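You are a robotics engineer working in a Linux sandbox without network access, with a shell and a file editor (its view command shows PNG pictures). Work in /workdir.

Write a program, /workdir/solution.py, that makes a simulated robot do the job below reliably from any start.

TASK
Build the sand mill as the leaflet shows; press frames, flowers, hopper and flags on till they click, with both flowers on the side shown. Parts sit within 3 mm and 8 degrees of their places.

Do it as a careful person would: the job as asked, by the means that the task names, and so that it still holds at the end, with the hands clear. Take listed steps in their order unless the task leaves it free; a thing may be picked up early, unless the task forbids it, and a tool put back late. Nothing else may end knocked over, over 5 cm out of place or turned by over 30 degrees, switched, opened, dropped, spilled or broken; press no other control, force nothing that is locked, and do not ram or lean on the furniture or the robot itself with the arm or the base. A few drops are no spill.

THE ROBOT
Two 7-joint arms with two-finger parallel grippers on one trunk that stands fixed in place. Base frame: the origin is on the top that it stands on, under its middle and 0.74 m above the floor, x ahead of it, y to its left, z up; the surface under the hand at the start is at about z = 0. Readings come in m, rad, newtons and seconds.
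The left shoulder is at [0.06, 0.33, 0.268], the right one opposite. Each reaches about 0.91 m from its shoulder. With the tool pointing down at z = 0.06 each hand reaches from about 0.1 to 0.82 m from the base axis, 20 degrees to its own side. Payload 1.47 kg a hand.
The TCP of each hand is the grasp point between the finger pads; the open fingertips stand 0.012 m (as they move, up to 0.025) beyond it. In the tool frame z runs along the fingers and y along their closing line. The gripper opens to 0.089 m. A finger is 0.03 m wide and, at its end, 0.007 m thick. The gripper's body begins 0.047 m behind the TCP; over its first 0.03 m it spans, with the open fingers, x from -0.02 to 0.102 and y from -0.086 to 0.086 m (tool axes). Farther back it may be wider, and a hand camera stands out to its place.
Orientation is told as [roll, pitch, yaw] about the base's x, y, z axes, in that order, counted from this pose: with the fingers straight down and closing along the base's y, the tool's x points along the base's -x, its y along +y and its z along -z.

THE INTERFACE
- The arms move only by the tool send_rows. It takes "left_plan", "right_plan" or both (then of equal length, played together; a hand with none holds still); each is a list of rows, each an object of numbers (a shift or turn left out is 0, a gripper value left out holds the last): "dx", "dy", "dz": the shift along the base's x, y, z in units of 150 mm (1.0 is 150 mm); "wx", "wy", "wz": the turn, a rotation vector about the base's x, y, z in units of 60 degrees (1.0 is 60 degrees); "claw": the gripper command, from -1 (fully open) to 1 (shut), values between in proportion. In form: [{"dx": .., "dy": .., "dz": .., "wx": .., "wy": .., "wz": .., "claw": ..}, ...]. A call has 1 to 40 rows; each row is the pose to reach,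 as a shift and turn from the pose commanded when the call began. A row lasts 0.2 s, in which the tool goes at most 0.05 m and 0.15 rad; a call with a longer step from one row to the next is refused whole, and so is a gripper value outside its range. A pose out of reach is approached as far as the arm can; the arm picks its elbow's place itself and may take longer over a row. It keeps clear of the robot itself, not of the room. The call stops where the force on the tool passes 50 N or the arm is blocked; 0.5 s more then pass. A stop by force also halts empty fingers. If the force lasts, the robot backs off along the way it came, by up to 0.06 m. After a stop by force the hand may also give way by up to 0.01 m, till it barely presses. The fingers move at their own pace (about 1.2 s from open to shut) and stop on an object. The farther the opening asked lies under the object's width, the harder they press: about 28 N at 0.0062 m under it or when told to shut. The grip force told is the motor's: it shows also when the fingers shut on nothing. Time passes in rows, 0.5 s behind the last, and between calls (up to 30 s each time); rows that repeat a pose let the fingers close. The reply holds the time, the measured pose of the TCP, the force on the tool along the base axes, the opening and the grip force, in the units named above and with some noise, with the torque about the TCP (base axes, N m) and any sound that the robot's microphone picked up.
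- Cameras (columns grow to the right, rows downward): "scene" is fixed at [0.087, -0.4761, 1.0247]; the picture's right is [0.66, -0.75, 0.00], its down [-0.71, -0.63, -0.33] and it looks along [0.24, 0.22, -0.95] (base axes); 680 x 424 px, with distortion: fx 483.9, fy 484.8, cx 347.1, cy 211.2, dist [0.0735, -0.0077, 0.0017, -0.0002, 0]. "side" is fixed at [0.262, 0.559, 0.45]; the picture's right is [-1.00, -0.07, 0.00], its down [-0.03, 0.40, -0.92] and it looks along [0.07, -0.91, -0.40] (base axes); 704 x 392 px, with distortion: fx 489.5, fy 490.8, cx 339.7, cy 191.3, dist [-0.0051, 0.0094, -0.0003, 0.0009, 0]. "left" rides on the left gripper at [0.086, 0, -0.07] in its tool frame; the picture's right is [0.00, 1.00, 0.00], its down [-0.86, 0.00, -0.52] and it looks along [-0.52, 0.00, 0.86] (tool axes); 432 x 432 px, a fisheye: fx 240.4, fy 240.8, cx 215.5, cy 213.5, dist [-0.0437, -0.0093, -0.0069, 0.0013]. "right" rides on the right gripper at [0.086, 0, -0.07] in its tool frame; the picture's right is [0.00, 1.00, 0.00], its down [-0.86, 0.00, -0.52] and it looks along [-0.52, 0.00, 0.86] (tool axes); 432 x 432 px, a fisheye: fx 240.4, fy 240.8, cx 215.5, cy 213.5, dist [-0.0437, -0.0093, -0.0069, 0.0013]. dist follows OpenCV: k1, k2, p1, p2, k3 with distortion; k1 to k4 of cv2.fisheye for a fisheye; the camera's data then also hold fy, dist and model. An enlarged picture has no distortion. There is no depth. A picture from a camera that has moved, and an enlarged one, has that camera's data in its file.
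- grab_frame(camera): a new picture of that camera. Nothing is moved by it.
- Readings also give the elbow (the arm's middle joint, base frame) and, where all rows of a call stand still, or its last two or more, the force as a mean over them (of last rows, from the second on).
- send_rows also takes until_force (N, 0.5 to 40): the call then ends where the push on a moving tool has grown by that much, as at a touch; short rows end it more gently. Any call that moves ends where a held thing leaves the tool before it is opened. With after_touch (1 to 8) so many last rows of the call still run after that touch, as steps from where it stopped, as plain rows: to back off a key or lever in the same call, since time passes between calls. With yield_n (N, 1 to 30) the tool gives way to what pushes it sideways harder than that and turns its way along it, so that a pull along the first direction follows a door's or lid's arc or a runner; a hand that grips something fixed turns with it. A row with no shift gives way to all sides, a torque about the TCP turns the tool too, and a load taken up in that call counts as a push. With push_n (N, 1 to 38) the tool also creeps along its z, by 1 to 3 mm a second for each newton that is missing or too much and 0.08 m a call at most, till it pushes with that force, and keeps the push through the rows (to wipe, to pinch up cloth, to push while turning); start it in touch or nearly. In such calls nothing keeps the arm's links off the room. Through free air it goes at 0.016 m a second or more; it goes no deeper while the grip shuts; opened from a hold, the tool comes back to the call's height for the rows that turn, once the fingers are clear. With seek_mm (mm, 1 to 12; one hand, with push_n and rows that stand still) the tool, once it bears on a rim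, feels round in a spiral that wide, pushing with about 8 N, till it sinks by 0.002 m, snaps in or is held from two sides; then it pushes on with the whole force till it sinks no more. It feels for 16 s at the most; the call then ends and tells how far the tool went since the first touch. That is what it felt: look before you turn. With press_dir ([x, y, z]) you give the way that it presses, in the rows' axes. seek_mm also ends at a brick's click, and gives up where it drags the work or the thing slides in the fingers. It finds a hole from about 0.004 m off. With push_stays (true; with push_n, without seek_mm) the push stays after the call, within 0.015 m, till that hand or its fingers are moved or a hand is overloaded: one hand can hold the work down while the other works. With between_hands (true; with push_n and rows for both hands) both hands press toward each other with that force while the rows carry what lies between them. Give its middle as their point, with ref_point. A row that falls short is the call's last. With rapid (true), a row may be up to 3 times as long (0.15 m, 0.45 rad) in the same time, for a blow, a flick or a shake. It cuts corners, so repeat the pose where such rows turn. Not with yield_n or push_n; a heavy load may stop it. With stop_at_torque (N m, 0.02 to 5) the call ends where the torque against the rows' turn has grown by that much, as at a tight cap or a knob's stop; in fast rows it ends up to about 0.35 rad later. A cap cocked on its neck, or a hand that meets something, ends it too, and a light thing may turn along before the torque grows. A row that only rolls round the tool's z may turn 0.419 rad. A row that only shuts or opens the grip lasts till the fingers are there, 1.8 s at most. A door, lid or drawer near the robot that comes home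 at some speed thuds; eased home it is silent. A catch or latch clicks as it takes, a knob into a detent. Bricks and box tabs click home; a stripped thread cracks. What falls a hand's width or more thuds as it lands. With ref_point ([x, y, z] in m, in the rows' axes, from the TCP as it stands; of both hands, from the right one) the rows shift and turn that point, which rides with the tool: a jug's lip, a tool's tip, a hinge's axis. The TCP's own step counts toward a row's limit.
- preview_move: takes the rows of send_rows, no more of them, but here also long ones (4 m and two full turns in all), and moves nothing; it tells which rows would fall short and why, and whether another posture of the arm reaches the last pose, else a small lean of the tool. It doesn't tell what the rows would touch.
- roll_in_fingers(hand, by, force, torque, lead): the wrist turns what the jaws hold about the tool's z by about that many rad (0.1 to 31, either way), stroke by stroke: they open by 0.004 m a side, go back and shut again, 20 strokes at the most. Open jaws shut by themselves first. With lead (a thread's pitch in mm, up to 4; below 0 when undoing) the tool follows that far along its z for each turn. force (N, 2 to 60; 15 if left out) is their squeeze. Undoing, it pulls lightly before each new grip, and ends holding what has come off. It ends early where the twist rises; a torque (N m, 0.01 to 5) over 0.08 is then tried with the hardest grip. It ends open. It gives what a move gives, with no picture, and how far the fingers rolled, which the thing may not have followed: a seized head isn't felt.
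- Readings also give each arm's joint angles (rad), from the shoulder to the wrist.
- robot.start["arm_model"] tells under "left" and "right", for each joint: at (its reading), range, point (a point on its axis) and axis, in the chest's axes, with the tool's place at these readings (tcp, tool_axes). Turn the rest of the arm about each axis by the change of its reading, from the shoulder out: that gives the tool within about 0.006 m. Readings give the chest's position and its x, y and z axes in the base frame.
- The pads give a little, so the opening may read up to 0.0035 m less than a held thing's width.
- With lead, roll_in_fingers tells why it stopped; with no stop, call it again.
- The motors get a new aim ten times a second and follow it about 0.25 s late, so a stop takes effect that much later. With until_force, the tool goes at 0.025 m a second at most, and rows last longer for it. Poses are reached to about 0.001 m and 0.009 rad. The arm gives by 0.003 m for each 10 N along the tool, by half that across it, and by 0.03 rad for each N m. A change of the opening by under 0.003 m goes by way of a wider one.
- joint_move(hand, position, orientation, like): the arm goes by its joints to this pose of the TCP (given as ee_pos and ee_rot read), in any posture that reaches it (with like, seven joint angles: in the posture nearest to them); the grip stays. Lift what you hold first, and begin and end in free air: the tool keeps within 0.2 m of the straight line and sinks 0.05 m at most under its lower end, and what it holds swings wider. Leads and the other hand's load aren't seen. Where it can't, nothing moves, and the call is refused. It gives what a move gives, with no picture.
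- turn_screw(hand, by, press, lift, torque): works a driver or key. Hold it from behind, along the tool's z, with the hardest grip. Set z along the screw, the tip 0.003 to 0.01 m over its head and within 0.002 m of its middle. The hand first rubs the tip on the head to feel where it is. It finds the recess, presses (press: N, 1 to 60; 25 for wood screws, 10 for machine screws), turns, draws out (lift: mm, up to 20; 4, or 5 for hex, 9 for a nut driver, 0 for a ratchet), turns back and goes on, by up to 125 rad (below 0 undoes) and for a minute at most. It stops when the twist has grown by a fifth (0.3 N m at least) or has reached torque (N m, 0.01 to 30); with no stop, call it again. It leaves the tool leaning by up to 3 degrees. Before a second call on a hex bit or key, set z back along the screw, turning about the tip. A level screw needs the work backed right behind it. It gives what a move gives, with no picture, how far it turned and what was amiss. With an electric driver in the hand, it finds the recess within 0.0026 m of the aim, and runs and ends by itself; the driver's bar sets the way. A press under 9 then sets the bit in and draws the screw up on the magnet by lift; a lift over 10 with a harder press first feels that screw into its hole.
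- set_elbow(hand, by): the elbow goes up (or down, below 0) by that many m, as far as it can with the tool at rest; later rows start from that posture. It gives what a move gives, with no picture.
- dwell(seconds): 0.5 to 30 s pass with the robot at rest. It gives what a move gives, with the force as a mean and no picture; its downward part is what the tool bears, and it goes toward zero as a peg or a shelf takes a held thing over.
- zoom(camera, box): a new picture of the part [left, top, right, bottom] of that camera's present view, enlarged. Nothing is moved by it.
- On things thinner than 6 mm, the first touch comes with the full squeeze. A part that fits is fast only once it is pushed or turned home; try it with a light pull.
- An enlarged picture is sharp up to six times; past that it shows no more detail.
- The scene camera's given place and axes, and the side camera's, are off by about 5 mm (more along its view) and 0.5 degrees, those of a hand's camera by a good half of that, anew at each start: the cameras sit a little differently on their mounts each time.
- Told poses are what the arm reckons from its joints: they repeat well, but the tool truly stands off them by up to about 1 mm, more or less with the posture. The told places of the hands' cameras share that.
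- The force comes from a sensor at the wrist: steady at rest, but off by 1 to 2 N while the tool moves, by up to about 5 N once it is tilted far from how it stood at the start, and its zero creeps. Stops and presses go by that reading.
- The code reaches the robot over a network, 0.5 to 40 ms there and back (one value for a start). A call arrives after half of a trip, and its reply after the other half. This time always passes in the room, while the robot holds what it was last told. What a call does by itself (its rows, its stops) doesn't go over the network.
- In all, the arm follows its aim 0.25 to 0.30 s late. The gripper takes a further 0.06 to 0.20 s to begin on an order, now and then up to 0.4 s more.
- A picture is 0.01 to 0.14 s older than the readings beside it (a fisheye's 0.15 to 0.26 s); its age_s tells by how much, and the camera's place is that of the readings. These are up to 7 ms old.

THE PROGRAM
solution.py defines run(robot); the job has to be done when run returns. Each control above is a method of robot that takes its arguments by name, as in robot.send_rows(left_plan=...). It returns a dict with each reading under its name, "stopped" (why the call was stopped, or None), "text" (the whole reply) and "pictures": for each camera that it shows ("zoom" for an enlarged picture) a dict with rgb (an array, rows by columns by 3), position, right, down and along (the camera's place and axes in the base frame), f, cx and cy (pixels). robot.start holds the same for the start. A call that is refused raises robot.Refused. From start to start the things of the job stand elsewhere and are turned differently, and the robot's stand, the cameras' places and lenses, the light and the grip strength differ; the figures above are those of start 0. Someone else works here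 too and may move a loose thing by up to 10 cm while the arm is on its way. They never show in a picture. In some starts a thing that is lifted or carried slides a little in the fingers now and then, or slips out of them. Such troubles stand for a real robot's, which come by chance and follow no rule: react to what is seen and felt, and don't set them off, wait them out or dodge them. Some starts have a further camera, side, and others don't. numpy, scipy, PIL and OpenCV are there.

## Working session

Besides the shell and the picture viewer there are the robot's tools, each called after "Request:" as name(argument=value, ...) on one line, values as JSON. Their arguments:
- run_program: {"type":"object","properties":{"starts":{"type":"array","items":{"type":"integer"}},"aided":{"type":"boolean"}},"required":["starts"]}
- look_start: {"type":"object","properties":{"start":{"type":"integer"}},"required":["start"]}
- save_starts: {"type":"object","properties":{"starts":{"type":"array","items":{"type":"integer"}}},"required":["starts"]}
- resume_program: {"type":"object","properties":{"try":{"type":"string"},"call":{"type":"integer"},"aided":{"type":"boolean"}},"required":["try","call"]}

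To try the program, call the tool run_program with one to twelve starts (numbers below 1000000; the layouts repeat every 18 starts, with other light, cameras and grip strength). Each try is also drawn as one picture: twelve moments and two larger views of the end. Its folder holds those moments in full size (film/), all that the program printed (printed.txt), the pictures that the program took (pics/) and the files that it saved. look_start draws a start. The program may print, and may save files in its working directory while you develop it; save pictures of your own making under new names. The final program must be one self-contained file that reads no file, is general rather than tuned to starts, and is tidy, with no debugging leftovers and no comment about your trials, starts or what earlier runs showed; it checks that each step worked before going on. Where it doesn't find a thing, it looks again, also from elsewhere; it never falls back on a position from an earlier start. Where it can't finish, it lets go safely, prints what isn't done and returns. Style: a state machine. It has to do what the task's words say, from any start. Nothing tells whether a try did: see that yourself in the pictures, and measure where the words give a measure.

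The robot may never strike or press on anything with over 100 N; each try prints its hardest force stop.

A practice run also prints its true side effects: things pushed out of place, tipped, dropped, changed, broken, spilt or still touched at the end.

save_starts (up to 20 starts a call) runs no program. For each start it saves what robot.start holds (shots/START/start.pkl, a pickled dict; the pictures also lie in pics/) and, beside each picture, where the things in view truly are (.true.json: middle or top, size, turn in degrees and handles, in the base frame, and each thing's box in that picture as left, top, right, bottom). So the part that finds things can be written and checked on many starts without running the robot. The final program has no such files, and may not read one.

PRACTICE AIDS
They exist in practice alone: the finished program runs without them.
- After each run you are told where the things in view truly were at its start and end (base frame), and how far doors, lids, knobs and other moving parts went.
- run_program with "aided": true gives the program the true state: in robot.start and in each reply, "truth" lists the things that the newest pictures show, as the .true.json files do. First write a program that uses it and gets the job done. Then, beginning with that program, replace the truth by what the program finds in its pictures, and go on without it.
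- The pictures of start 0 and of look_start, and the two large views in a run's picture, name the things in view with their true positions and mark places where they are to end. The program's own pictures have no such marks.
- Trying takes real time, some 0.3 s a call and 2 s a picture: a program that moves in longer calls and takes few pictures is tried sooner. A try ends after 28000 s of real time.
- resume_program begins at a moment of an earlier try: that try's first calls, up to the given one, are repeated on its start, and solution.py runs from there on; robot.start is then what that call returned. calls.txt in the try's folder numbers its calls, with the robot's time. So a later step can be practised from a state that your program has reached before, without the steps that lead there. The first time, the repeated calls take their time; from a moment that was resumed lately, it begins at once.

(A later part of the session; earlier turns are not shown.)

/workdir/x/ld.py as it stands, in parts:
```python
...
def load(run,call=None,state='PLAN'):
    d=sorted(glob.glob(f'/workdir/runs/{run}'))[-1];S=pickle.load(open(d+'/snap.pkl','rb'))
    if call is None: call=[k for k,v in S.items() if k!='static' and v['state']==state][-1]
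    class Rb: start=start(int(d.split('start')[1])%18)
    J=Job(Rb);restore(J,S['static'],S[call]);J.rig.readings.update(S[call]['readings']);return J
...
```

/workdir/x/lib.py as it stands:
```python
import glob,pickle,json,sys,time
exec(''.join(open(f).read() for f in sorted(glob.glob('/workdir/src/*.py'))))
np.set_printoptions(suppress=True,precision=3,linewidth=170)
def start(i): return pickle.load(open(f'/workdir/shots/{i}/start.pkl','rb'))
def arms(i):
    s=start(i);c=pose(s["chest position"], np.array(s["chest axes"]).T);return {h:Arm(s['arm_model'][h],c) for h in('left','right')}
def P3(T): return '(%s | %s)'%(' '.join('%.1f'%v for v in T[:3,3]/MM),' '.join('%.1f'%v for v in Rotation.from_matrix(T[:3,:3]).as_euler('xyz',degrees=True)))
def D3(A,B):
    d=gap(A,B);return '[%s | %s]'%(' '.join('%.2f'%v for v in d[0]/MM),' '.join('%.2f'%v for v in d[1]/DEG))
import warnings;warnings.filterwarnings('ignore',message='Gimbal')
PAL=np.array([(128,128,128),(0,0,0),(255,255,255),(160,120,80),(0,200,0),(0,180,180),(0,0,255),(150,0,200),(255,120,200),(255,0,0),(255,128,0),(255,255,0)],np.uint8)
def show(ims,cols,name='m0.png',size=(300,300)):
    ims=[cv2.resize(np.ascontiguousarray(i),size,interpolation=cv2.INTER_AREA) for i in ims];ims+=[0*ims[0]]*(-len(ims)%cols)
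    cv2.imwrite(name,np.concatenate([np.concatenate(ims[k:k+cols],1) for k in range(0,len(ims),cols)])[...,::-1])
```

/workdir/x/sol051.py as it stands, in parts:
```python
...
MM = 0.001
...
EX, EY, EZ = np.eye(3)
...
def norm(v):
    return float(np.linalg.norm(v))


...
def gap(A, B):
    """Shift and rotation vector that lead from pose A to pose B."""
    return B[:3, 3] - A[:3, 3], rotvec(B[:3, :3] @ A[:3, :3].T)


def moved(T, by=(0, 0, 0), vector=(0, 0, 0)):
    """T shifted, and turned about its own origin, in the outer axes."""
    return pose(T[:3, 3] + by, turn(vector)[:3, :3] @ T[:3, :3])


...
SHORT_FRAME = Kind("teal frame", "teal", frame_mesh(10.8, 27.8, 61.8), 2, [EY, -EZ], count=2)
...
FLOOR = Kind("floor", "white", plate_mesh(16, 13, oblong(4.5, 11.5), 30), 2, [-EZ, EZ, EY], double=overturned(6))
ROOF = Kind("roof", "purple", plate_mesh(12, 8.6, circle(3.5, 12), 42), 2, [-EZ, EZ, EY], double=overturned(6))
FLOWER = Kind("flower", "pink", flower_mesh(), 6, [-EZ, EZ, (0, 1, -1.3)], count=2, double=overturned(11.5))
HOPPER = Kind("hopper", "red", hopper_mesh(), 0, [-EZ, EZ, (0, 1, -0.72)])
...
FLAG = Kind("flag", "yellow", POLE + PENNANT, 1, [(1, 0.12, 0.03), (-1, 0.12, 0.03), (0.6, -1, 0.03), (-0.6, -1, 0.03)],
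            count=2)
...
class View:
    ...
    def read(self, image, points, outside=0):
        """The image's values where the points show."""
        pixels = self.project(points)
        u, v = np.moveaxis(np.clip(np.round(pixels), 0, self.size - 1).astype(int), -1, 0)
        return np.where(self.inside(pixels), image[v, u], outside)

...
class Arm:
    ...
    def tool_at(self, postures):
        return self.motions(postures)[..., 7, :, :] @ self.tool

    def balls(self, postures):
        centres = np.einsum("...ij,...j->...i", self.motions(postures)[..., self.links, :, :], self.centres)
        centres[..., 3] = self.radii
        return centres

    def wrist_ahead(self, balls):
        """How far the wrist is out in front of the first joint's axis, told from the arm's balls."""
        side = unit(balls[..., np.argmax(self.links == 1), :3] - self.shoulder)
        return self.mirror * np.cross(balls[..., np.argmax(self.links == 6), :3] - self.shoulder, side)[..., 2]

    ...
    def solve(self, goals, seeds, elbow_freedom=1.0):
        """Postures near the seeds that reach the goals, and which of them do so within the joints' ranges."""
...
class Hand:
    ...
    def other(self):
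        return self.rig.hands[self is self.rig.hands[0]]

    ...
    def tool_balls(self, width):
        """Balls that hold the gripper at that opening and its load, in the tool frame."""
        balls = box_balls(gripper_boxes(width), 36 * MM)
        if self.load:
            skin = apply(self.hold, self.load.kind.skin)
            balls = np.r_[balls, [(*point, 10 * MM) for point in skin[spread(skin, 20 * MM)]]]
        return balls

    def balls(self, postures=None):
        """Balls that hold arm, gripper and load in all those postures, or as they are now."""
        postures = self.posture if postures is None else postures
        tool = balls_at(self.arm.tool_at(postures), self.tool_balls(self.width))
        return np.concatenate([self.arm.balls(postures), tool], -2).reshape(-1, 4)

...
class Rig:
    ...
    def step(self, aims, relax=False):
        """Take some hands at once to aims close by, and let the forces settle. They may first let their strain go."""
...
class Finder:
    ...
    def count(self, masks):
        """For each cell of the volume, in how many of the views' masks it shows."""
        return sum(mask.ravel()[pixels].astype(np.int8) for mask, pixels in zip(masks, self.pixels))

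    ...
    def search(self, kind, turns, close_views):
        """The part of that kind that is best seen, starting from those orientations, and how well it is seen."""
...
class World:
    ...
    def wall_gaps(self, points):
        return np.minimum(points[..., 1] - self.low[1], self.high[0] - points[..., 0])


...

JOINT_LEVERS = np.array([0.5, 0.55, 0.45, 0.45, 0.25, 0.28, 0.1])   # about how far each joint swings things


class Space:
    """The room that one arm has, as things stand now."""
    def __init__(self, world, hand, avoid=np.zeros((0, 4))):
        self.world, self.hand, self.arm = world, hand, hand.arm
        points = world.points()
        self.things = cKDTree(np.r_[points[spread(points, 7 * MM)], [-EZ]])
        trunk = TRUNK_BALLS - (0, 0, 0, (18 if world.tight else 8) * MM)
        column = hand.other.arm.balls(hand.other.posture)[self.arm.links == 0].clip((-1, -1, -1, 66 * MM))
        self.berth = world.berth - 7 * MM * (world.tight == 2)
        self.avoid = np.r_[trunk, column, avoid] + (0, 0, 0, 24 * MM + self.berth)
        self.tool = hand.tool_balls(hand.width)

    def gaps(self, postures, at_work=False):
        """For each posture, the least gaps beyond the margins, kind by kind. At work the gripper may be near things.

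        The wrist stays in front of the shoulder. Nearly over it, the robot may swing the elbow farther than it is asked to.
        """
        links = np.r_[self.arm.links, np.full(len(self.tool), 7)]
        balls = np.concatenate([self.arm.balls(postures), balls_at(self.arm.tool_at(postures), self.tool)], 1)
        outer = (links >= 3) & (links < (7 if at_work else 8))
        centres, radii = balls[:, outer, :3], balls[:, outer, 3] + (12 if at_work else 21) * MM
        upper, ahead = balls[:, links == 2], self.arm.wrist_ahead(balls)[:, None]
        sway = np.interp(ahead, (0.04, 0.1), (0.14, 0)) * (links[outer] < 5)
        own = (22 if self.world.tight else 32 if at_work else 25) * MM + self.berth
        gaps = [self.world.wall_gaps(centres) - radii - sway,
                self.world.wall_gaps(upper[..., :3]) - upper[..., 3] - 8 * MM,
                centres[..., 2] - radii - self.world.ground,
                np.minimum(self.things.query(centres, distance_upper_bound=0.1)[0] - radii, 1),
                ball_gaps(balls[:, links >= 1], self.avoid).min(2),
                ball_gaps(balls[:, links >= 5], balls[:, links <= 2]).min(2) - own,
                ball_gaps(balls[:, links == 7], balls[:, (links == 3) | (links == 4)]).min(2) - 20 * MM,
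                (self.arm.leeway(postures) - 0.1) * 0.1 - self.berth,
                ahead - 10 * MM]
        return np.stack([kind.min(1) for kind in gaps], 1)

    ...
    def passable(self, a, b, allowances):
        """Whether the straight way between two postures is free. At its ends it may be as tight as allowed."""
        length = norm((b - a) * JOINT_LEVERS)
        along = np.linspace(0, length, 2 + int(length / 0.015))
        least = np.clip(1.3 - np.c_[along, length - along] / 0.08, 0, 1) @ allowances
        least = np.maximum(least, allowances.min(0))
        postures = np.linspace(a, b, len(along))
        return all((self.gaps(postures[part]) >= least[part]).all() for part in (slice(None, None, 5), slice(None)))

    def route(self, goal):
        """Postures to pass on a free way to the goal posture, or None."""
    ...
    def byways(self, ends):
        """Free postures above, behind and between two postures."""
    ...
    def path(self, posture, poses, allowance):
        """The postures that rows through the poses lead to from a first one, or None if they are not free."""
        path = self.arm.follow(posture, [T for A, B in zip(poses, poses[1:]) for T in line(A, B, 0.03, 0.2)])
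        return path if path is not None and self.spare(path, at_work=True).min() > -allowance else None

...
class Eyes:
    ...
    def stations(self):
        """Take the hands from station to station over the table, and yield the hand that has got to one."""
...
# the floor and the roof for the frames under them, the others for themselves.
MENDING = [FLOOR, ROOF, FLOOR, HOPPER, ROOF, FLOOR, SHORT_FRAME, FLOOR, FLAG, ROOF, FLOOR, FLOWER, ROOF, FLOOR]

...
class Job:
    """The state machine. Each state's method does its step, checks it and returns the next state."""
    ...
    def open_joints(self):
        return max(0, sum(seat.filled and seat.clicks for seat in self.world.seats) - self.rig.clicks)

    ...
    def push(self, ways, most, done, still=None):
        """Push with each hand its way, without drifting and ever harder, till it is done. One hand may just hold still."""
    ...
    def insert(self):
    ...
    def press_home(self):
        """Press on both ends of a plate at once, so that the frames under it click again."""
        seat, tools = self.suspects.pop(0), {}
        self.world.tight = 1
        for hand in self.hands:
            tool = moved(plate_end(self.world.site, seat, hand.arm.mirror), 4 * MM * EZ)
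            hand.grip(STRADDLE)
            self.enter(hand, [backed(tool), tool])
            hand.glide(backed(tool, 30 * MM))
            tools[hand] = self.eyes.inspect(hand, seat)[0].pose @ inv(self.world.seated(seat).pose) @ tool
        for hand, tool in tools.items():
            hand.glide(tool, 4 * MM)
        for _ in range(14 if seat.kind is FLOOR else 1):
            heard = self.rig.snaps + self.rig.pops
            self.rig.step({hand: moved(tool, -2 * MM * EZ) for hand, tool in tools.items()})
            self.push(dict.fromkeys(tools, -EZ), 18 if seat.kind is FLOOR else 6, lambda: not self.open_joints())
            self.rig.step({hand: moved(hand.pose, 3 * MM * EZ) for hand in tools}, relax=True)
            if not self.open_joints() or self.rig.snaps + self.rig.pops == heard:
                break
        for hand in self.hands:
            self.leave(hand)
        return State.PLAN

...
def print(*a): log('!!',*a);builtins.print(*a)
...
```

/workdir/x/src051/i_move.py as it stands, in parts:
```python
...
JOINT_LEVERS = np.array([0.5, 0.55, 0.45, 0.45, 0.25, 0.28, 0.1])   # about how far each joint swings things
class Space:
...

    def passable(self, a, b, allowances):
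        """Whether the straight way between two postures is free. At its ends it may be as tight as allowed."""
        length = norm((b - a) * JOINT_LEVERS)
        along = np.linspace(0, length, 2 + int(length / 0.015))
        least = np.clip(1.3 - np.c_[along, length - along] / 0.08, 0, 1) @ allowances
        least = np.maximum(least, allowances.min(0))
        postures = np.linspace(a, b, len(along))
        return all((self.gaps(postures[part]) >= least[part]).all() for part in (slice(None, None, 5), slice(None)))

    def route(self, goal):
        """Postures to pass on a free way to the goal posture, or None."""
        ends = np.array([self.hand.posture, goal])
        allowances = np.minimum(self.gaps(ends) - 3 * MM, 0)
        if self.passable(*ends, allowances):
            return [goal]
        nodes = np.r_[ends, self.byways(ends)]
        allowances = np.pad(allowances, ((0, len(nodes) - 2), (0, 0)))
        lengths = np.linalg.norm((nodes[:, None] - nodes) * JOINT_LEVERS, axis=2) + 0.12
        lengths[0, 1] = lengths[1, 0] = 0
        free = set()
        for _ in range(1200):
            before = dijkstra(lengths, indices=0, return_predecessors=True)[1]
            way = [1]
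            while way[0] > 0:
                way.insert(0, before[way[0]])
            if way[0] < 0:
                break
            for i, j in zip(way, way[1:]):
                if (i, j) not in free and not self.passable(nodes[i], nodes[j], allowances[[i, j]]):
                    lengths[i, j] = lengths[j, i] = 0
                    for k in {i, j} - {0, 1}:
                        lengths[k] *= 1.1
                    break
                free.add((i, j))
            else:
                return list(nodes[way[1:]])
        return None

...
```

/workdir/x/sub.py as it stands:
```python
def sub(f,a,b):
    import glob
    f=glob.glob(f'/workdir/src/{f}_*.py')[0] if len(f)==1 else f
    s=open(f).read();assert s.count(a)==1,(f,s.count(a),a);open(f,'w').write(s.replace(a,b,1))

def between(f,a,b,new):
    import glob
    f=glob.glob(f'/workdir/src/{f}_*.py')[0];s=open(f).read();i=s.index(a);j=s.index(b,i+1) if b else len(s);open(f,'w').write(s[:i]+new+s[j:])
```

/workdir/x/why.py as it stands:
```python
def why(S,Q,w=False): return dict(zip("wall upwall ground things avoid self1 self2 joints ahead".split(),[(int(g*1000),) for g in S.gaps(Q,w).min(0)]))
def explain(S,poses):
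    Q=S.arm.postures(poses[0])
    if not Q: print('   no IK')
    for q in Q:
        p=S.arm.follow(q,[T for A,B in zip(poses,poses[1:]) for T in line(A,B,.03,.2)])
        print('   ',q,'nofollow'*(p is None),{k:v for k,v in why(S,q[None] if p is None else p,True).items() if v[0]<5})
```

```bash
cd /workdir && cat x/dev.py
```

```text
# ---- dev harness: logging, picture dumps, resume support
import builtins, pickle, time as _time, os, traceback, base64, zlib, warnings
warnings.filterwarnings('ignore',message='Gimbal');np.set_printoptions(suppress=True,precision=2,linewidth=200)
_f=open('out.txt','w')
def log(*a): builtins.print(*a,file=_f,flush=True)
def print(*a): log('!!',*a);builtins.print(*a)
def P3(T): return '(%s | %s)'%(' '.join('%.1f'%v for v in T[:3,3]/MM),' '.join('%.1f'%v for v in Rotation.from_matrix(T[:3,:3]).as_euler('xyz',degrees=True)))
def D3(A,B):
    d=gap(A,B);return '[%s | %s]'%(' '.join('%.1f'%v for v in d[0]/MM),' '.join('%.1f'%v for v in d[1]/DEG))
CAP=[1700,1500];_call=Rig.call;_N=[0];_last=[_time.process_time()];JOB=[None]
def _logged(self,control,**k):
    CAP[0]-=1
    if CAP[0]<0 or _time.process_time()>CAP[1]: raise RuntimeError('CAP')
    cpu=_time.process_time()-_last[0]
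    try: r=_call(self,control,**k)
    except Trouble as e:
        log('   REFUSED',control,e);raise
    _N[0]+=1;_last[0]=_time.process_time()
    s=f"   #{_N[0]} t={self.readings['clock']} cpu {cpu:.1f} {control} {k.get('camera','')}"+' '.join(f'{a}={b}' for a,b in k.items() if a in('until_force','push_n','seek_mm','yield_n','push_stays'))
    for H in self.hands:
        h=H.name
        if k.get('hand')==h or h+'_plan' in k:
            s+=f" {h} {P3(H.pose@TOOL_DOWN)} F{r[h+'_wrist_force']} w{r[h+'_width']*1000:.1f}/{r[h+'_finger_force']:.0f}"
            if control=='joint_move': s+=" q["+' '.join('%.2f'%a for a in H.posture)+f"] dq {np.abs(H.posture-k['like']).max():.2f}"+(f" LIKE {np.array(k['like'])}" if r['stopped'] else '')
    ex=[l for l in r['text'].split('\n') if l and not l.startswith(('left_','right_','chest','clock','left joints','right joints','truth','head pan'))] if control not in('zoom','grab_frame') else re.findall('heard.*',r['text'])
    if control not in('dwell','zoom') or ex: log(s,*ex)
    return r
Rig.call=_logged
_K=[0];_views=[None]
def dump(bodies,others):
    _K[0]+=1;ims=[];cover=triangles_of([p for b in bodies for p in b.pieces]+list(others))
    for v in _views[0][:4]:
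        im=v.rgb.copy()
        for b in bodies:
            for u in v.project(Matches(v,b,cover,.001).points): cv2.circle(im,tuple(np.round(u*16).astype(int).tolist()),6,(255,0,255) if b.pieces[0][0].colour not in('pink','purple','red') else (0,255,0),-1,cv2.LINE_AA,4)
        ims.append(cv2.resize(im,(432,432)))
    if ims: cv2.imwrite(f'fit{_K[0]:03d}.jpg',np.concatenate(ims+[0*ims[0]]*(2-len(ims)),1)[...,::-1])
    return cover
_measure=Eyes.measure
def keep(bodies,views,others):
    nn=lambda L:[(k.name,T) for k,T in L]
    pickle.dump(([(nn(b.pieces),b.sigma,b.frame) for b in bodies],[dict(vars(v),camera=vars(v.camera),smooth=None,_labels=None) for v in views],nn(others)),open(f'm{_K[0]+1:03d}.pkl','wb'))
def measure(self,bodies,views,others,**k):
    before=[b.pose for b in bodies]
    if bodies[0].pieces[0][0] is FLAG: keep(bodies,views,others)
    try: _measure(self,bodies,views,others,**k)
    except Lost:
        if bodies[0].pieces[0][0] is not FLAG: keep(bodies,views,others)
        raise
    finally:
        cover=dump(bodies,others);DEBUG.clear()
        for b,T in zip(bodies,before): log(f'  fit{_K[0]}',b.pieces[0][0].name,'s %.2f c %.2f n %d v%d'%(b.score,colour_share(b.pieces,views,cover),b.points,len(views)),P3(b.pose),'moved',D3(T,b.pose))
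Eyes.measure=measure
def _wrap(cls,name,after):
    f=getattr(cls,name)
    def g(self,*a,**k):
        r=f(self,*a,**k);after(self,r,*a);return r
    setattr(cls,name,g)
_wrap(Eyes,'calibrate',lambda s,r,*a:[log('  CAM',h.name,P3(h.camera.error)) for h in s.rig.hands])
_wrap(Eyes,'sight',lambda s,r,h,*a:log('  HOLD',P3(h.hold)))
_wrap(Eyes,'inspect',lambda s,r,h,seat:log('  CHECK',seat.kind.name,'%.1f mm %.1f deg'%tuple(np.array(seat.kind.miss(r[0].pose,r[1]@seat.local))/(MM,DEG)),P3(inv(r[1])@r[0].pose)))
def _found(s,r,kind,*a):
    log('  FIND',kind.name,r and P3(r.pose),DEBUG);DEBUG.clear()
_wrap(Finder,'find',_found)
_SV=[]
def _keep(s,r,pic,hand):
    if not JOB[0].world.fixtures: _SV.append((hand.name,pic,r.triangles.astype(np.float32),r.balls));pickle.dump(_SV,open('sv.pkl','wb'))
_wrap(Rig,'view',_keep)
_KINDS={k.name:k for k in KIT+[RACK,STAND,LEAFLET]};SNAP={}
def snapshot(J,state):
    W=J.world;pp=lambda L:[(p.kind.name,p.pose) for p in L];e=J.errand
    SNAP['static']=dict(low=W.low,high=W.high,clutter=W.clutter.astype(np.float16),fixtures=pp(W.fixtures))
    SNAP.setdefault(_N[0],dict(state=state,site=W.site,filled=[s.filled for s in W.seats],locals=[s.local for s in W.seats],loose=pp(W.loose),clicks=J.rig.clicks,surveys=J.eyes.surveys,
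      readings={k:v for k,v in J.rig.readings.items() if k.startswith(('left_','right_'))},
      hands=[(h.camera.error,h.camera.gains,h.aim,h.hold,bool(h.load)) for h in J.hands],
      errand=e and (pp([e.part])[0],W.loose.index(e.part) if e.part in W.loose else None,J.hands.index(e.hand),vars(e.grasp),e.seat and W.seats.index(e.seat),e.handed_over)))
    pickle.dump(SNAP,open('snap.pkl','wb'))
def restore(J,S,s):
    W=J.world;pp=lambda L:[Part(_KINDS[n],T) for n,T in L]
    W.low,W.high,W.clutter,W.fixtures,W.ground=S['low'],S['high'],S['clutter'].astype(float),pp(S['fixtures']),0.
    W.site,W.loose,J.rig.snaps,J.eyes.surveys=s['site'],pp(s['loose']),s['clicks'],s['surveys']
    J.eyes.stale=False
    if s['locals'][11][2,3]<.1:
        o=[*range(11),13,11,12,14,15,16];s=dict(s,locals=[s['locals'][i] for i in o],filled=[s['filled'][i] for i in o])
    for a,b in zip(W.seats,s.get('locals',[])): a.local=b
    for a,b in zip(W.seats,s['filled']): a.filled=b
    e=s['errand']
    if e: J.errand=Errand(pp([e[0]])[0] if e[1] is None else W.loose[e[1]],J.hands[e[2]],Grasp(**{k:v for k,v in e[3].items() if k!='slew'}),None if e[4] is None else W.seats[e[4]],e[5])
    for h,(h.camera.error,h.camera.gains,h.aim,h.hold,l) in zip(J.hands,s['hands']): h.load=J.errand.part if l else None
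    return State[s['state']]
HOOK=[lambda J,state:None]
def _state(st):
    f=getattr(Job,st.name.lower())
    def g(self):
        e=self.errand
        log('==',_N[0],st.name,'clicks',self.rig.clicks,*([e.part.kind.name,e.hand.name,'seat',e.seat and self.world.seats.index(e.seat),'HO'*e.handed_over,P3(e.part.pose),'lean %d'%(lean(e.part.pose@e.grasp.tool)/DEG),'cost %.1f'%e.cost] if st is State.PICK_UP else []))
        snapshot(self,st.name)
        if HOOK[0](self,st): return None
        return f(self)
    setattr(Job,st.name.lower(),g)
for _s in State: _state(_s)
RESUME=None;MOST_TROUBLES=14
def run(robot):
    try:
        first=State.SURVEY
        if RESUME:
            S,s,_N[0]=pickle.loads(zlib.decompress(base64.b64decode(RESUME)))
            st=dict(robot.start);st.update(robot.dwell(seconds=0.5));st['pictures']={h:robot.grab_frame(camera=h)['pictures'][h] for h in('left','right')};st['pictures']['scene']=st['pictures']['left'];robot.start=st;_N[0]+=3
        J=JOB[0]=Job(robot)
        if RESUME: first=restore(J,S,s)
        J.run(first)
    except Exception: log(traceback.format_exc());builtins.print('EXC',traceback.format_exc()[-300:])
```

```bash
cd /workdir && cat > x/hd.py <<'E'
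import sys,re,glob
for a in sys.argv[2:]:
  for d in sorted(glob.glob(f'runs/{a}')):
    n=0;out=[d,'\n'];on=False
    for l in open(d+'/out.txt'):
        if l.startswith('=='):
            w=l.split();on=on or re.search(sys.argv[1],l)
            if on and w[2] not in('PLAN','INSPECT'): out.append(f'\n{w[1]} {w[2]} {" ".join(w[5:7])} [{n}]')
        elif on and l.startswith('  CHECK'): out.append(' '.join(l.split()[1:2]))
        elif 'heard' in l:
            h=l.split('heard:')[1];s,p=h.count('snap'),h.count('pop');n+=s-p
            F=[round(float(x.split(',')[2])) for x in re.findall(r'F\[(.*?)\]',l)]
            if on: out.append('+'*s+'-'*p+f'{n}@{"/".join(map(str,F))}')
    print(*out)
E
python3 x/hd.py PRESS_HOME '051_start137' '051_start135' | cut -c1-900
```

```text
runs/051_start137 
 
651 PRESS_HOME  [6] floor floor +7@7/7 +8@13/11 -7@0/0 -6@1/0 +7@8/6 +8@12/9 -7@0/0 +8@10/8 -7@0/0 +8@11/12 -7@0/0 -6@0/0 +7@5/7 +8@9/9 -7@0/0 -6@2/1 ++8@7/9 -7@2/0 +8@9/9 -7@0/0 +8@7/9 --6@0/0 +7@4/6 +8@11/11 -7@0/0 +8@11/11 -7@0/0 +8@12/11 -7@0/0 -6@0/3 +7@7/9 +8@12/10 -7@1/0 -6@0/3 
902 PRESS_HOME  [6] roof roof 
926 PRESS_HOME  [6] floor floor +7@8/3 +8@11/10 
968 RESEAT  [8] hopper --6@5 hopper 
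989 PRESS_HOME  [6] roof roof 
1020 PRESS_HOME  [6] floor floor +7@9/10 +8@15/16 -7@3/0 +8@8/9 -7@0/0 -6@0/0 ++8@9/9 -7@2/0 +8@4/7 -7@1/0 +8@8/9 -7@1/0 +8@11/7 
1128 RESEAT  [8] teal --6@0 teal 
1151 RESEAT  [6] teal teal 
1172 PRESS_HOME  [6] floor floor +7@6/7 +8@12/12 
1211 RESEAT  [8] flag roof --6@1 -5@4 flag 
1242 RESEAT  [5] flag +6@0 roof flag 
1273 PRESS_HOME  [6] roof roof +7@2/3 
1297 PRESS_HOME  [7] floor floor ++9@11/12 --7@0/0 ++9@11/9 --7@-1/-1 ++9@11/8 -8@-1/-1 +9@11/8 --7@0/-1 ++9@9/8 --7@0/-1 +8@4/7 +9@11/11 -8@-1/-1 +9@8/9 
1386 FINISH  [9]
runs/051_start135 
 
739 PRESS_HOME  [6] floor floor ++8@9/10 -7@3/3 +8@10/10 
789 PRESS_HOME  [8] roof roof +--7@2/4 
812 PRESS_HOME  [7] floor floor ++9@9/11 
838 FINISH  [9]
```

```bash
cd /workdir && python3 x/hd.py SURVEY '051_*' '047_*' | python3 -c "
import sys,re
for l in sys.stdin:
    l=l.strip()
    if l.startswith('runs'): print('\n'+l[5:],end=' ')
    elif 'PICK_UP' in l and not '@' in l: name=l.split()[2]
    elif '@' in l: print('|',name if 'INSERT' in l else l.split()[1][:5],' '.join(w for w in l.split(']')[1].split() if '@' in w),end=' ')
" | cut -c1-700
```

```text
051_start128 | blue +1@11 | blue +2@11 | teal +--1@4 | teal +2@3 | flower +3@0/3 | flower +4@0/1 | hopper +5@4 | flag +6@3 | flag +7@2 | PRESS +8@6/6 +9@9/12 -8@0/2 +9@8/10 
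051_start129 | blue +1@10 | blue +2@9 | teal -1@2 +-1@4 | teal +2@3 | flower +3@0/1 | flower +4@0/-1 | hopper +5@2 | flag +-5@2 +6@0 | flag +7@0 | PRESS +8@5/6 +9@13/15 
051_start130 | blue +1@8 | blue +2@12 | floor --0@0 | teal +1@3 | teal +2@3 | flower +3@0/1 | flower +4@1/0 | hopper +5@5 | flag +6@3 | flag +7@4 | PRESS +8@7/3 +9@8/8 
051_start131 | blue +1@11 | blue +2@11 | teal +--1@3 | teal +2@4 | flower +3@-1/-1 | flower +4@0/0 | hopper +5@2 | flag +6@0 | flag +7@2 | RESEA -6@0 +7@3 | PRESS +8@8/9 +9@12/13 
051_start133 | blue +1@11 
051_start135 | blue +1@7 | blue +2@9 | teal -1@2 +2@3 -1@0 | teal +2@2 | flower +3@0/2 | flower +4@0/2 | hopper +5@4 | flag +6@3 | RESEA -5@0 +6@3 -5@0 | flag +6@3 | PRESS ++8@9/10 -7@3/3 +8@10/10 | PRESS +--7@2/4 | PRESS ++9@9/11 
051_start136 | blue +1@10 | blue +2@9 | teal --0@0 +1@5 | teal +2@4 | flower +3@0/0 | flower +4@0/-1 | hopper +5@2 | flag +6@1 | flag +7@1 | PRESS +8@7/9 +9@11/12 -8@0/0 +9@11/11 
051_start137 | blue +1@9 | blue +2@8 | teal +--1@4 | teal +2@4 | flower +3@0/0 | flower +4@0/1 | hopper +5@4 | flag +6@3 | flag +7@0 -6@0 | PRESS +7@7/7 +8@13/11 -7@0/0 -6@1/0 +7@8/6 +8@12/9 -7@0/0 +8@10/8 -7@0/0 +8@11/12 -7@0/0 -6@0/0 +7@5/7 +8@9/9 -7@0/0 -6@2/1 ++8@7/9 -7@2/0 +8@9/9 -7@0/0 +8@7/9 --6@0/0 +7@4/6 +8@11/11 -7@0/0 +8@11/11 -7@0/0 +8@12/11 -7@0/0 -6@0/3 +7@7/9 +8@12/10 -7@1/0 -6@0/3 | PRESS +7@8/3 +8@11/10 | RESEA --6@5 | PRESS +7@9/10 +8@15/16 -7@3/0 +8@8/9 -7@0/0 -6@0/0 ++8@9/9 -7@2/0 +8@4/7 -7@1/0 +8@8/9 -7@1/0 +8@11/7 | RESEA --6@0 | PRESS +7@6/7 +8@12/12 | RESEA --6@1 -5@4 | RESEA +6@0 | PRESS +7@2/3 | PRESS ++9@11/12 --7@0/0 ++9@11/9 --7@-1/-1 ++9@11/8 -8@-1/-1 +9@11/8 --
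051_start138 | blue +1@9 | blue +2@8 | teal +-2@2 | teal -1@2 +2@5 | flower +3@0/1 | flower +4@-1/2 | hopper +5@2 | flag +6@2 | flag +7@0 | PRESS +8@6/9 +9@12/13 
051_start139 | blue +1@12 | blue +2@12 | teal +--1@2 | teal +2@2 | RESEA +3@0/1 | flower +4@-1/0 | hopper +5@3 | flag +6@2 | flag +7@2 | PRESS +8@6/8 +9@11/11 
051_start140 | blue +1@9 | blue +2@10 | teal +-2@4 -1@0 | teal +2@3 | flower +3@0/-1 | flower +4@0/0 | hopper +5@3 | flag +6@-1 | flag +7@4 | PRESS +8@7/4 +9@10/8 -8@0/-2 -7@0/-2 +8@8/4 +9@12/10 
051_start143 | blue +1@9 | blue +2@10 | teal +-2@3 -1@0 | teal +2@2 | flower +3@0/-1 | flower +4@0 | hopper +5@3 | flag +6@1 | flag +7@5 | PRESS +8@8/5 +9@13/8 
047_start108 | blue +1@10 | blue +2@12 | teal +-2@3 | teal +3@3 | flower +4@0/1 | flower -3@0 +4@0/1 | hopper +5@4 | flag +6@3 | flag +7@5 | PRESS +8@8/8 +9@13/14 -8@1/0 +9@9/8 
047_start109 | blue +1@10 | blue +2@8 | teal -1@0 +-1@4 | teal +2@4 | flower +3@0/0 | flower +4@-1/1 | hopper +5@2 | flag +6@3 | flag +7@2 | PRESS ++9@11/10 
047_start110 | blue +1@8 | blue +2@10 | teal +-2@3 -1@0 | teal +2@4 | flower +3@0/0 | flower +4@0/0 | hopper +5@4 | flag +6@4 
047_start113 | blue +1@9 | blue +2@8 | teal --0@0 +1@3 | teal +2@5 | flower +3@1/1 | flower +4@1/2 | hopper +5@4 | rake 5@1 | flag +6@4 | flag +7@4 | PRESS +8@6/8 +9@10/11 
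047_start114 | blue +1@8 | blue +2@9 | floor -1@-1 | teal +2@3 | teal +-2@3 | flower +3@1/2 | flower +4@ | hopper +5@3 | flag +6@4 | flag +7@1 | PRESS +8@6/6 +9@11/8 --7@0/-1 +8@7/4 +9@8/7 --7@0/0 +8@7/6 +9@11/12 
047_start116 | blue +1@10 | blue +2@10 | teal +-2@2 -1@0 | teal +2@3 | roof --0@0 | flower +1@0/3 | flower +2@0 +3@0/1 | hopper ++5@3 | flag +6@2 -5@4 +6@6 | flag +-6@4 +7@0 | PRESS +8@7/8 +9@12/14 -8@0/1 -7@1/2 +8@9/8 +9@12/12 -8@0/2 +9@10/11 --7@0/2 +8@6/8 +9@13/11 -8@0/2 -7@5/5 +8@9/8 +9@12/15 --7@0/2 ++9@10/15 -8@0/2 +9@13/15 -8@0/2 -7@3/2 +8@7/8 +9@12/14 -8@0/2 -7@0/2 +8@9/8 +9@13/15 -8@0/2 -7@2/2 +8@9/8 +9@15/15 
047_start118 | blue +1@9 | blue +2@10 | teal +--1@3 | teal +2@2 | flower +3@0/2 
047_start119 | blue +1@10 | blue +2@9 | teal +--1@5 | teal +2@5 | flower +3@2/0 | flower +4@1/-1 | hopper +5@3 | flag +6@3 | flag +7@3 | PRESS +8@8/6 +9@12/11 -8@1/-1 +9@15/11 -8@2/-1 -7@2/0 +8@8/6 +9@13/11 -8@1/-1 -7@2/-1 ++9@13/11 
047_start121 | blue +1@13 | blue +2@11 | teal +-2@3 -1@0 | teal +2@3 | flower +3@0/2 | flower +4@0/-2 | hopper +5@2 | flag +6@2 | flag +7@4 | PRESS +8@5/5 +9@10/8 -8@-1/-2 +9@10/8 
047_start122 | blue +1@10 | blue +2@10 | teal +--1@4 | teal +2@4 | flower +3@1/-2 | flower +4@ 
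047_start124 | blue +1@10 | blue +2@12 | teal +--1@4 | teal +2@3 | roof -1@0 | flower +2@2/1 | flower +3@2/0 | hopper ++-4@5 | flag +5@1 | flag ++7@3 | PRESS ++9@9/7 -8@2/0 +9@16/15 
047_start125 | blue +1@10 | blue +2@10 | teal +--1@2 | teal +2@4 | flower +3@0/0 | flower +4@1/1 | hopper +5@4 | flag +6@0 | flag +7@4 | RESEA -6@-1 +7@2 | RESEA -6@-1 +7@0 | RESEA --5@1 ++7@5 
```

```bash
cd /workdir && python3 - <<'E'
import sys
sys.path.insert(0,'x')
from sub import *
sub('i','''        self.tool = hand.tool_balls(hand.width)

    def gaps''','''        self.tool = hand.tool_balls(hand.width)
        self.least_ahead = 10 * MM if self.arm.wrist_ahead(self.arm.balls(hand.posture)) > 0 else -1

    def gaps''')
sub('i','ahead - 10 * MM]','ahead - (10 * MM if at_work else self.least_ahead)]')
sub('i','The wrist stays in front of the shoulder. Nearly over it, the robot may swing the elbow farther than it is asked to.',
 'A wrist in front of the shoulder stays there. Nearly over it, the robot may swing the elbow farther than asked.')
sub('m','MENDING = [FLOOR, ROOF, FLOOR, HOPPER, ROOF, FLOOR, SHORT_FRAME, FLOOR, FLAG, ROOF, FLOOR, FLOWER, ROOF, FLOOR]',
 'MENDING = 2 * [FLOOR, ROOF, FLOOR, FLAG, ROOF, FLOOR, HOPPER, ROOF, FLOOR, SHORT_FRAME, FLOOR, FLOWER, ROOF, FLOOR]')
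sub('m','''        for _ in range(14 if seat.kind is FLOOR else 1):
            heard = self.rig.snaps + self.rig.pops
            self.rig.step({hand: moved(tool, -2 * MM * EZ) for hand, tool in tools.items()})
            self.push(dict.fromkeys(tools, -EZ), 18 if seat.kind is FLOOR else 6, lambda: not self.open_joints())
            self.rig.step({hand: moved(hand.pose, 3 * MM * EZ) for hand in tools}, relax=True)
            if not self.open_joints() or self.rig.snaps + self.rig.pops == heard:
                break
''','''        in_vain = 0
        for _ in range(14 if seat.kind is FLOOR else 1):
            self.rig.step({hand: moved(tool, -2 * MM * EZ) for hand, tool in tools.items()})
            self.push(dict.fromkeys(tools, -EZ), 18 if seat.kind is FLOOR else 6, lambda: not self.open_joints())
            in_vain = in_vain + 1 if self.open_joints() else 0
            self.rig.step({hand: moved(hand.pose, 3 * MM * EZ) for hand in tools}, relax=True)
            if not self.open_joints() or in_vain == 2:
                break
''')
E
cat > x/t14.py <<'E'
# kinematic fake robot: do the stations from all saved start postures
exec(open('x/ld.py').read())
import os
def fake(J):
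    n=[0]
    def call(control,**k):
        n[0]+=1
        if control=='joint_move':
            h=k['hand'];J.rig.readings.update({h+'_joint angles':k['like'],h+'_ee_pos':k['position'],h+'_ee_rot':k['orientation']})
            if V: print('   ',h,np.round(k['like'],2),np.round(k['position'],2))
        return dict(stopped=None)
    J.rig.call=call;return n
V=0
if __name__=='__main__':
  V=len(sys.argv)==2
  for a in sys.argv[1:] or sorted(os.listdir('shots')):
    if '_' in a:
        S=pickle.load(open(f'runs/{a}/snap.pkl','rb'))
        J=load(a,0);J.world.fixtures=[];J.world.clutter=np.zeros((0,3));J.world.ground=.29
    else:
        class Rb: start=start(int(a))
        J=Job(Rb)
    n=fake(J);t=time.time()
    print(a,''.join(h.name[0] for h in J.eyes.stations()),n[0],'%.0fs'%(time.time()-t),end=' | ',flush=True)
E
export OMP_NUM_THREADS=1; timeout 200 python3 x/t14.py 051_start133; timeout 400 python3 x/t14.py
```

```text
    left [ 0.49 -0.04  0.16  1.72  0.09  1.42 -2.02] [0.43 0.03 0.36]
    left [ 0.88 -0.55 -0.13  2.   -0.09  1.72 -2.26] [0.29 0.15 0.41]
    left [ 1.07 -0.81 -0.28  2.14 -0.18  1.87 -2.39] [0.24 0.22 0.4 ]
    left [ 1.27 -1.06 -0.42  2.28 -0.27  2.02 -2.51] [0.21 0.28 0.37]
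    right [ 0.11 -0.76  0.56  2.18  0.17  1.53  1.09] [ 0.27 -0.1   0.37]
    right [-0.14 -0.4   0.54  1.94  0.36  1.73 -2.42] [ 0.32 -0.11  0.37]
    right [-0.09 -0.65  0.55  2.06  0.34  1.59 -0.31] [ 0.3  -0.1   0.39]
    right [-0.5  -0.8   0.55  2.14  0.28  1.72  0.72] [ 0.32 -0.24  0.38]
    right [-0.91 -0.96  0.54  2.21  0.22  1.84  1.74] [ 0.28 -0.34  0.37]
    left [ 1.   -0.68 -0.58  2.07 -0.24  1.86 -2.63] [0.32 0.3  0.37]
    left [ 0.67 -0.92  0.    2.4  -0.03  1.43  0.15] [0.27 0.17 0.37]
    left [ 0.87 -0.77  0.    2.28 -0.23  1.63  1.56] [0.26 0.18 0.37]
    left [ 0.79 -0.32  0.01  1.93 -0.09  1.74  2.71] [0.3  0.11 0.37]
051_start133 rrrrllll 13 1s | 0 rrrrllll 13 0s | 1 rrrrllll 14 1s | 10 rrrrllll 14 1s | 11 rrrrllll 14 0s | 12 rrrrllll 14 0s | 13 rrrrllll 14 0s | 14 rrrrllll 14 1s | 15 rrrrllll 13 0s | 16 rrrrllll 12 0s | 17 rrrrllll 13 0s | 19 rrrrllll 13 0s | 2 rrrrllll 13 1s | 20 rrrrllll 12 0s | 21 rrrrllll 12 0s | 25 rrrrllll 11 0s | 3 rrrrllll 13 1s | 36 rrrrllll 14 0s | 37 rrrrllll 13 0s | 38 rrrrllll 12 0s | 39 rrrrllll 13 0s | 4 rrrrllll 12 0s | 40 rrrrllll 12 0s | 41 rrrrllll 13 0s | 42 rrrrllll 13 1s | 43 rrrrllll 12 0s | 44 rrrrllll 12 1s | 45 rrrrllll 13 0s | 46 rrrrllll 13 0s | 47 rrrrllll 13 0s | 48 rrrrllll 12 0s | 49 rrrrllll 14 0s | 5 rrrrllll 13 1s | 50 rrrrllll 12 0s | 51 rrrrllll 13 1s | 52 rrrrllll 14 1s | 53 rrrrllll 13 1s | 54 rrrrllll 13 0s | 55 rrrrllll 12 1s | 56 rrrrllll 12 0s | 57 rrrrllll 14 1s | 58 rrrrllll 14 1s | 59 rrrrllll 13 0s | 6 rrrrllll 12 1s | 60 rrrrllll 12 1s | 61 rrrrllll 13 0s | 62 rrrrllll 12 1s | 63 rrrrllll 14 1s | 64 rrrrllll 12 0s | 65 rrrrllll 13 0s | 66 rrrrllll 14 1s | 67 rrrrllll 15 1s | 68 rrrrllll 12 0s | 69 rrrrllll 14 0s | 7 rrrrllll 11 0s | 70 rrrrllll 13 1s | 71 rrrrllll 14 1s | 8 rrrrllll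 13 0s | 9 rrrrllll 13 0s | 
```

```bash
cd /workdir && python3 - <<'E'
import sys
sys.path.insert(0,'x')
from sub import *
sub('i','''        least = np.clip(1.3 - np.c_[along, length - along] / 0.08, 0, 1) @ allowances
        least = np.maximum(least, allowances.min(0))
''','''        shares = np.clip(1.3 - np.c_[along, length - along][..., None] / FADING, 0, 1)
        least = np.maximum((shares * allowances).sum(1), allowances.min(0))
''')
sub('i','''each joint swings things
''','''each joint swings things
FADING = np.array([0.08] * 7 + [9, 9])   # for each kind of gap, within what way from a tight posture it must have opened
''')
E
cat > x/t15.py <<'E'
__name__='x';exec(open('x/t14.py').read())
R=np.random.default_rng(int(sys.argv[1]));bad=n=0
for it in range(400):
    class Rb: start=start(int(R.choice([1,2,7,10,20,37,51,11,16])))
    if it%20==0 or n: pass
    J=Job(Rb);h=J.hands[1]
    T=moved(h.pose,R.uniform(-1,1,3)*(.08,.03,.03))
    q,ok=h.arm.solve(T,[np.array([-1.8,-1.1,.9,2,.8,1.8,2.2])+R.normal(size=7)*(.5,.3,.4,.1,.1,.1,.1)]);q=q[0]
    if np.abs(h.arm.tool_at(q)-T).max()>.002 or (np.abs(q)>3).any(): continue
    J.rig.readings.update({'right_joint angles':q,'right_ee_pos':T[:3,3]})
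    g=why(Space(J.world,h,h.other.balls()),q[None])
    if g['wall'][0]<-140 or J.world.wall_gaps(h.balls()[:,:3]).min()<0 or (J.world.wall_gaps(h.balls()[:,:3])-h.balls()[:,3]).min()<-.015 or g['avoid'][0]<-30: continue
    fake(J);t=time.time();s=''.join(h.name[0] for h in J.eyes.stations());n+=1
    if s!='rrrrllll': bad+=1;print(s,q.round(2),{k:v[0] for k,v in g.items() if v[0]<0},'%.0fs'%(time.time()-t),flush=True)
    if n>=50 or bad>4: break
print(bad,n)
E
export OMP_NUM_THREADS=1; (timeout 200 python3 x/t15.py 1 & timeout 200 python3 x/t15.py 2; wait)
```

```text
llll [-2.06 -1.71  0.73  2.02  1.27  2.38  2.13] {'ground': -128, 'joints': -35} 16s
llll [-1.75 -1.39  1.02  2.15  1.1   1.91  2.26] {'ground': -81, 'joints': -4} 18s
llll [-2.11 -1.58  0.94  1.94  1.33  2.16  2.16] {'ground': -99, 'joints': -23} 16s
llll [-1.81 -1.58  0.41  2.38  0.54  2.27  1.69] {'ground': -98, 'joints': -22} 20s
llll [-1.23 -1.11  0.93  2.45  0.8   1.57  2.45] {'ground': -95} 12s
llll [-1.83 -1.69  0.82  2.3   1.11  2.19  2.06] {'ground': -124, 'joints': -33} 14s
llll [-1.83 -1.36  0.71  2.24  0.8   2.04  1.92] {'wall': -9, 'ground': -47} 19s
llll [-1.61 -1.35  0.83  2.31  0.87  1.92  2.15] {'ground': -46} 23s
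llll [-1.42 -1.28  0.9   2.33  0.88  1.8   2.35] {'ground': -64} 18s
5 12
llll [-1.64 -1.3   1.    2.27  0.98  1.79  2.23] {'ground': -83} 17s
5 11
```

```bash
cd /workdir && cat > x/t16.py <<'E'
__name__='x';exec(open('x/t14.py').read())
for q in ([-1.23,-1.11,0.93,2.45,0.8,1.57,2.45],[-1.61,-1.35,0.83,2.31,0.87,1.92,2.15],[-1.42,-1.28,0.9,2.33,0.88,1.8,2.35]):
    class Rb: start=start(7)
    J=Job(Rb);h=J.hands[1];q=np.array(q);T=h.arm.tool_at(q)
    J.rig.readings.update({'right_joint angles':q,'right_ee_pos':T[:3,3]})
    S=Space(J.world,h,h.other.balls());print(T[:3,3],h.arm.balls(q)[14],S.least_ahead,h.arm.wrist_ahead(h.arm.balls(q)))
    g=np.array([0.11,-0.76,0.56,2.18,0.17,1.53,1.09])
    print((S.gaps(np.linspace(q,g,12))*1000).round().astype(int));print(len(S.byways(np.array([q,g]))),S.route(g))
E
OMP_NUM_THREADS=1 timeout 200 python3 x/t16.py
```

```text
[ 0.374 -0.307  0.233] [ 0.017 -0.082  0.426  0.056] 0.01 0.01741173014625043
[[  70  168  -95 1000   33   45  202   24    7]
 [ 100  173  -82 1000   23   51  201   27   14]
 [ 109  177  -69 1000   22   62  200   30   21]
 [  91  179  -56 1000   33   77  200   34   29]
 [  87  181  -43 1000   48   94  201   37   37]
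 [  82  181  -31 1000   69   97  202   40   46]
 [  79  165  -18 1000   56   99  204   43   56]
 [  76  148   -5 1000   43  102  207   46   66]
 [  76  131    7 1000   21  104  208   49   77]
 [  78  114   20 1000   10  106  205   53   88]
 [  60   98   32 1000   13  109  202   56   99]
 [  40   83   44 1000   13  111  200   59  111]]
46 None
[ 0.367 -0.34   0.283] [ 0.11  -0.054  0.367  0.056] -1 -0.06380406134251718
[[  37  147  -46 1000   63   54  169    0  936]
 [  69  158  -34 1000   34   59  173    5  949]
 [ 102  167  -23 1000   18   68  176   11  963]
 [ 129  174  -12 1000    6   82  180   16  977]
 [ 117  179   -3 1000    8   91  185   21  993]
 [  92  182    6 1000   27   88  188   27 1009]
 [  59  183   15 1000   55   87  191   32 1027]
 [  34  170   22 1000   75   91  195   38 1045]
 [  42  147   29 1000   47   99  198   43 1063]
 [  53  124   35 1000   28  109  199   48 1082]
 [  65  103   40 1000   21  110  199   54 1102]
 [  40   83   44 1000   13  111  200   59 1121]]
59 None
[ 0.382 -0.299  0.265] [ 0.06  -0.056  0.383  0.056] -1 -0.045613408121072944
[[  78  160  -64 1000   36   60  182    7  954]
 [ 108  168  -51 1000   21   61  183   12  965]
 [ 137  174  -39 1000    6   68  185   16  977]
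 [ 119  178  -27 1000    6   80  187   21  990]
 [  98  181  -16 1000   19   97  190   26 1004]
 [  74  182   -5 1000   43  101  193   31 1019]
 [  42  180    5 1000   67   98  197   35 1035]
 [  35  160   14 1000   54   99  201   40 1051]
 [  43  139   23 1000   32  104  202   45 1068]
 [  55  120   30 1000   20  108  201   50 1085]
 [  63  101   38 1000   17  110  200   54 1103]
 [  40   83   44 1000   13  111  200   59 1121]]
59 None
```

```bash
cd /workdir && python3 - <<'E'
import sys
sys.path.insert(0,'x')
from sub import *
between('i','    def passable(','    def route(','''    def passable(self, a, b, allowances):
        """Whether the straight way between two postures is free. Near its ends it may be as tight as allowed.

        For the gap to the ground only the way sideways counts, and the joints may take the whole way to get easy.
        """
        length, sideways = norm((b - a) * JOINT_LEVERS), norm(gap(*self.arm.tool_at([a, b]))[0][:2])
        ways = np.array([length, length, sideways, length, length, length, length, 0, 0])
        along = np.linspace(0, 1, 2 + int(length / 0.015))
        shares = np.clip(1.3 - np.c_[along, 1 - along][..., None] * ways / 0.08, 0, 1)
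        least = np.maximum((shares * allowances).sum(1), allowances.min(0))
        postures = np.linspace(a, b, len(along))
        return all((self.gaps(postures[part]) >= least[part]).all() for part in (slice(None, None, 5), slice(None)))

''')
sub('i','''FADING = np.array([0.08] * 7 + [9, 9])   # for each kind of gap, within what way from a tight posture it must have opened
''','')
E
sed -n 50,68p src/i_move.py
export OMP_NUM_THREADS=1; (timeout 200 python3 x/t15.py 1 & timeout 200 python3 x/t15.py 2; wait)
```

```text
        postures, strains = self.arm.choices(goals)
        reached = np.isfinite(strains)
        strains[reached] += np.where(self.spare(postures[reached]) > 0, 0, np.inf)
        return strains.min(1)

    def passable(self, a, b, allowances):
        """Whether the straight way between two postures is free. Near its ends it may be as tight as allowed.

        For the gap to the ground only the way sideways counts, and the joints may take the whole way to get easy.
        """
        length, sideways = norm((b - a) * JOINT_LEVERS), norm(gap(*self.arm.tool_at([a, b]))[0][:2])
        ways = np.array([length, length, sideways, length, length, length, length, 0, 0])
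        along = np.linspace(0, 1, 2 + int(length / 0.015))
        shares = np.clip(1.3 - np.c_[along, 1 - along][..., None] * ways / 0.08, 0, 1)
        least = np.maximum((shares * allowances).sum(1), allowances.min(0))
        postures = np.linspace(a, b, len(along))
        return all((self.gaps(postures[part]) >= least[part]).all() for part in (slice(None, None, 5), slice(None)))

    def route(self, goal):
0 50
0 50
```

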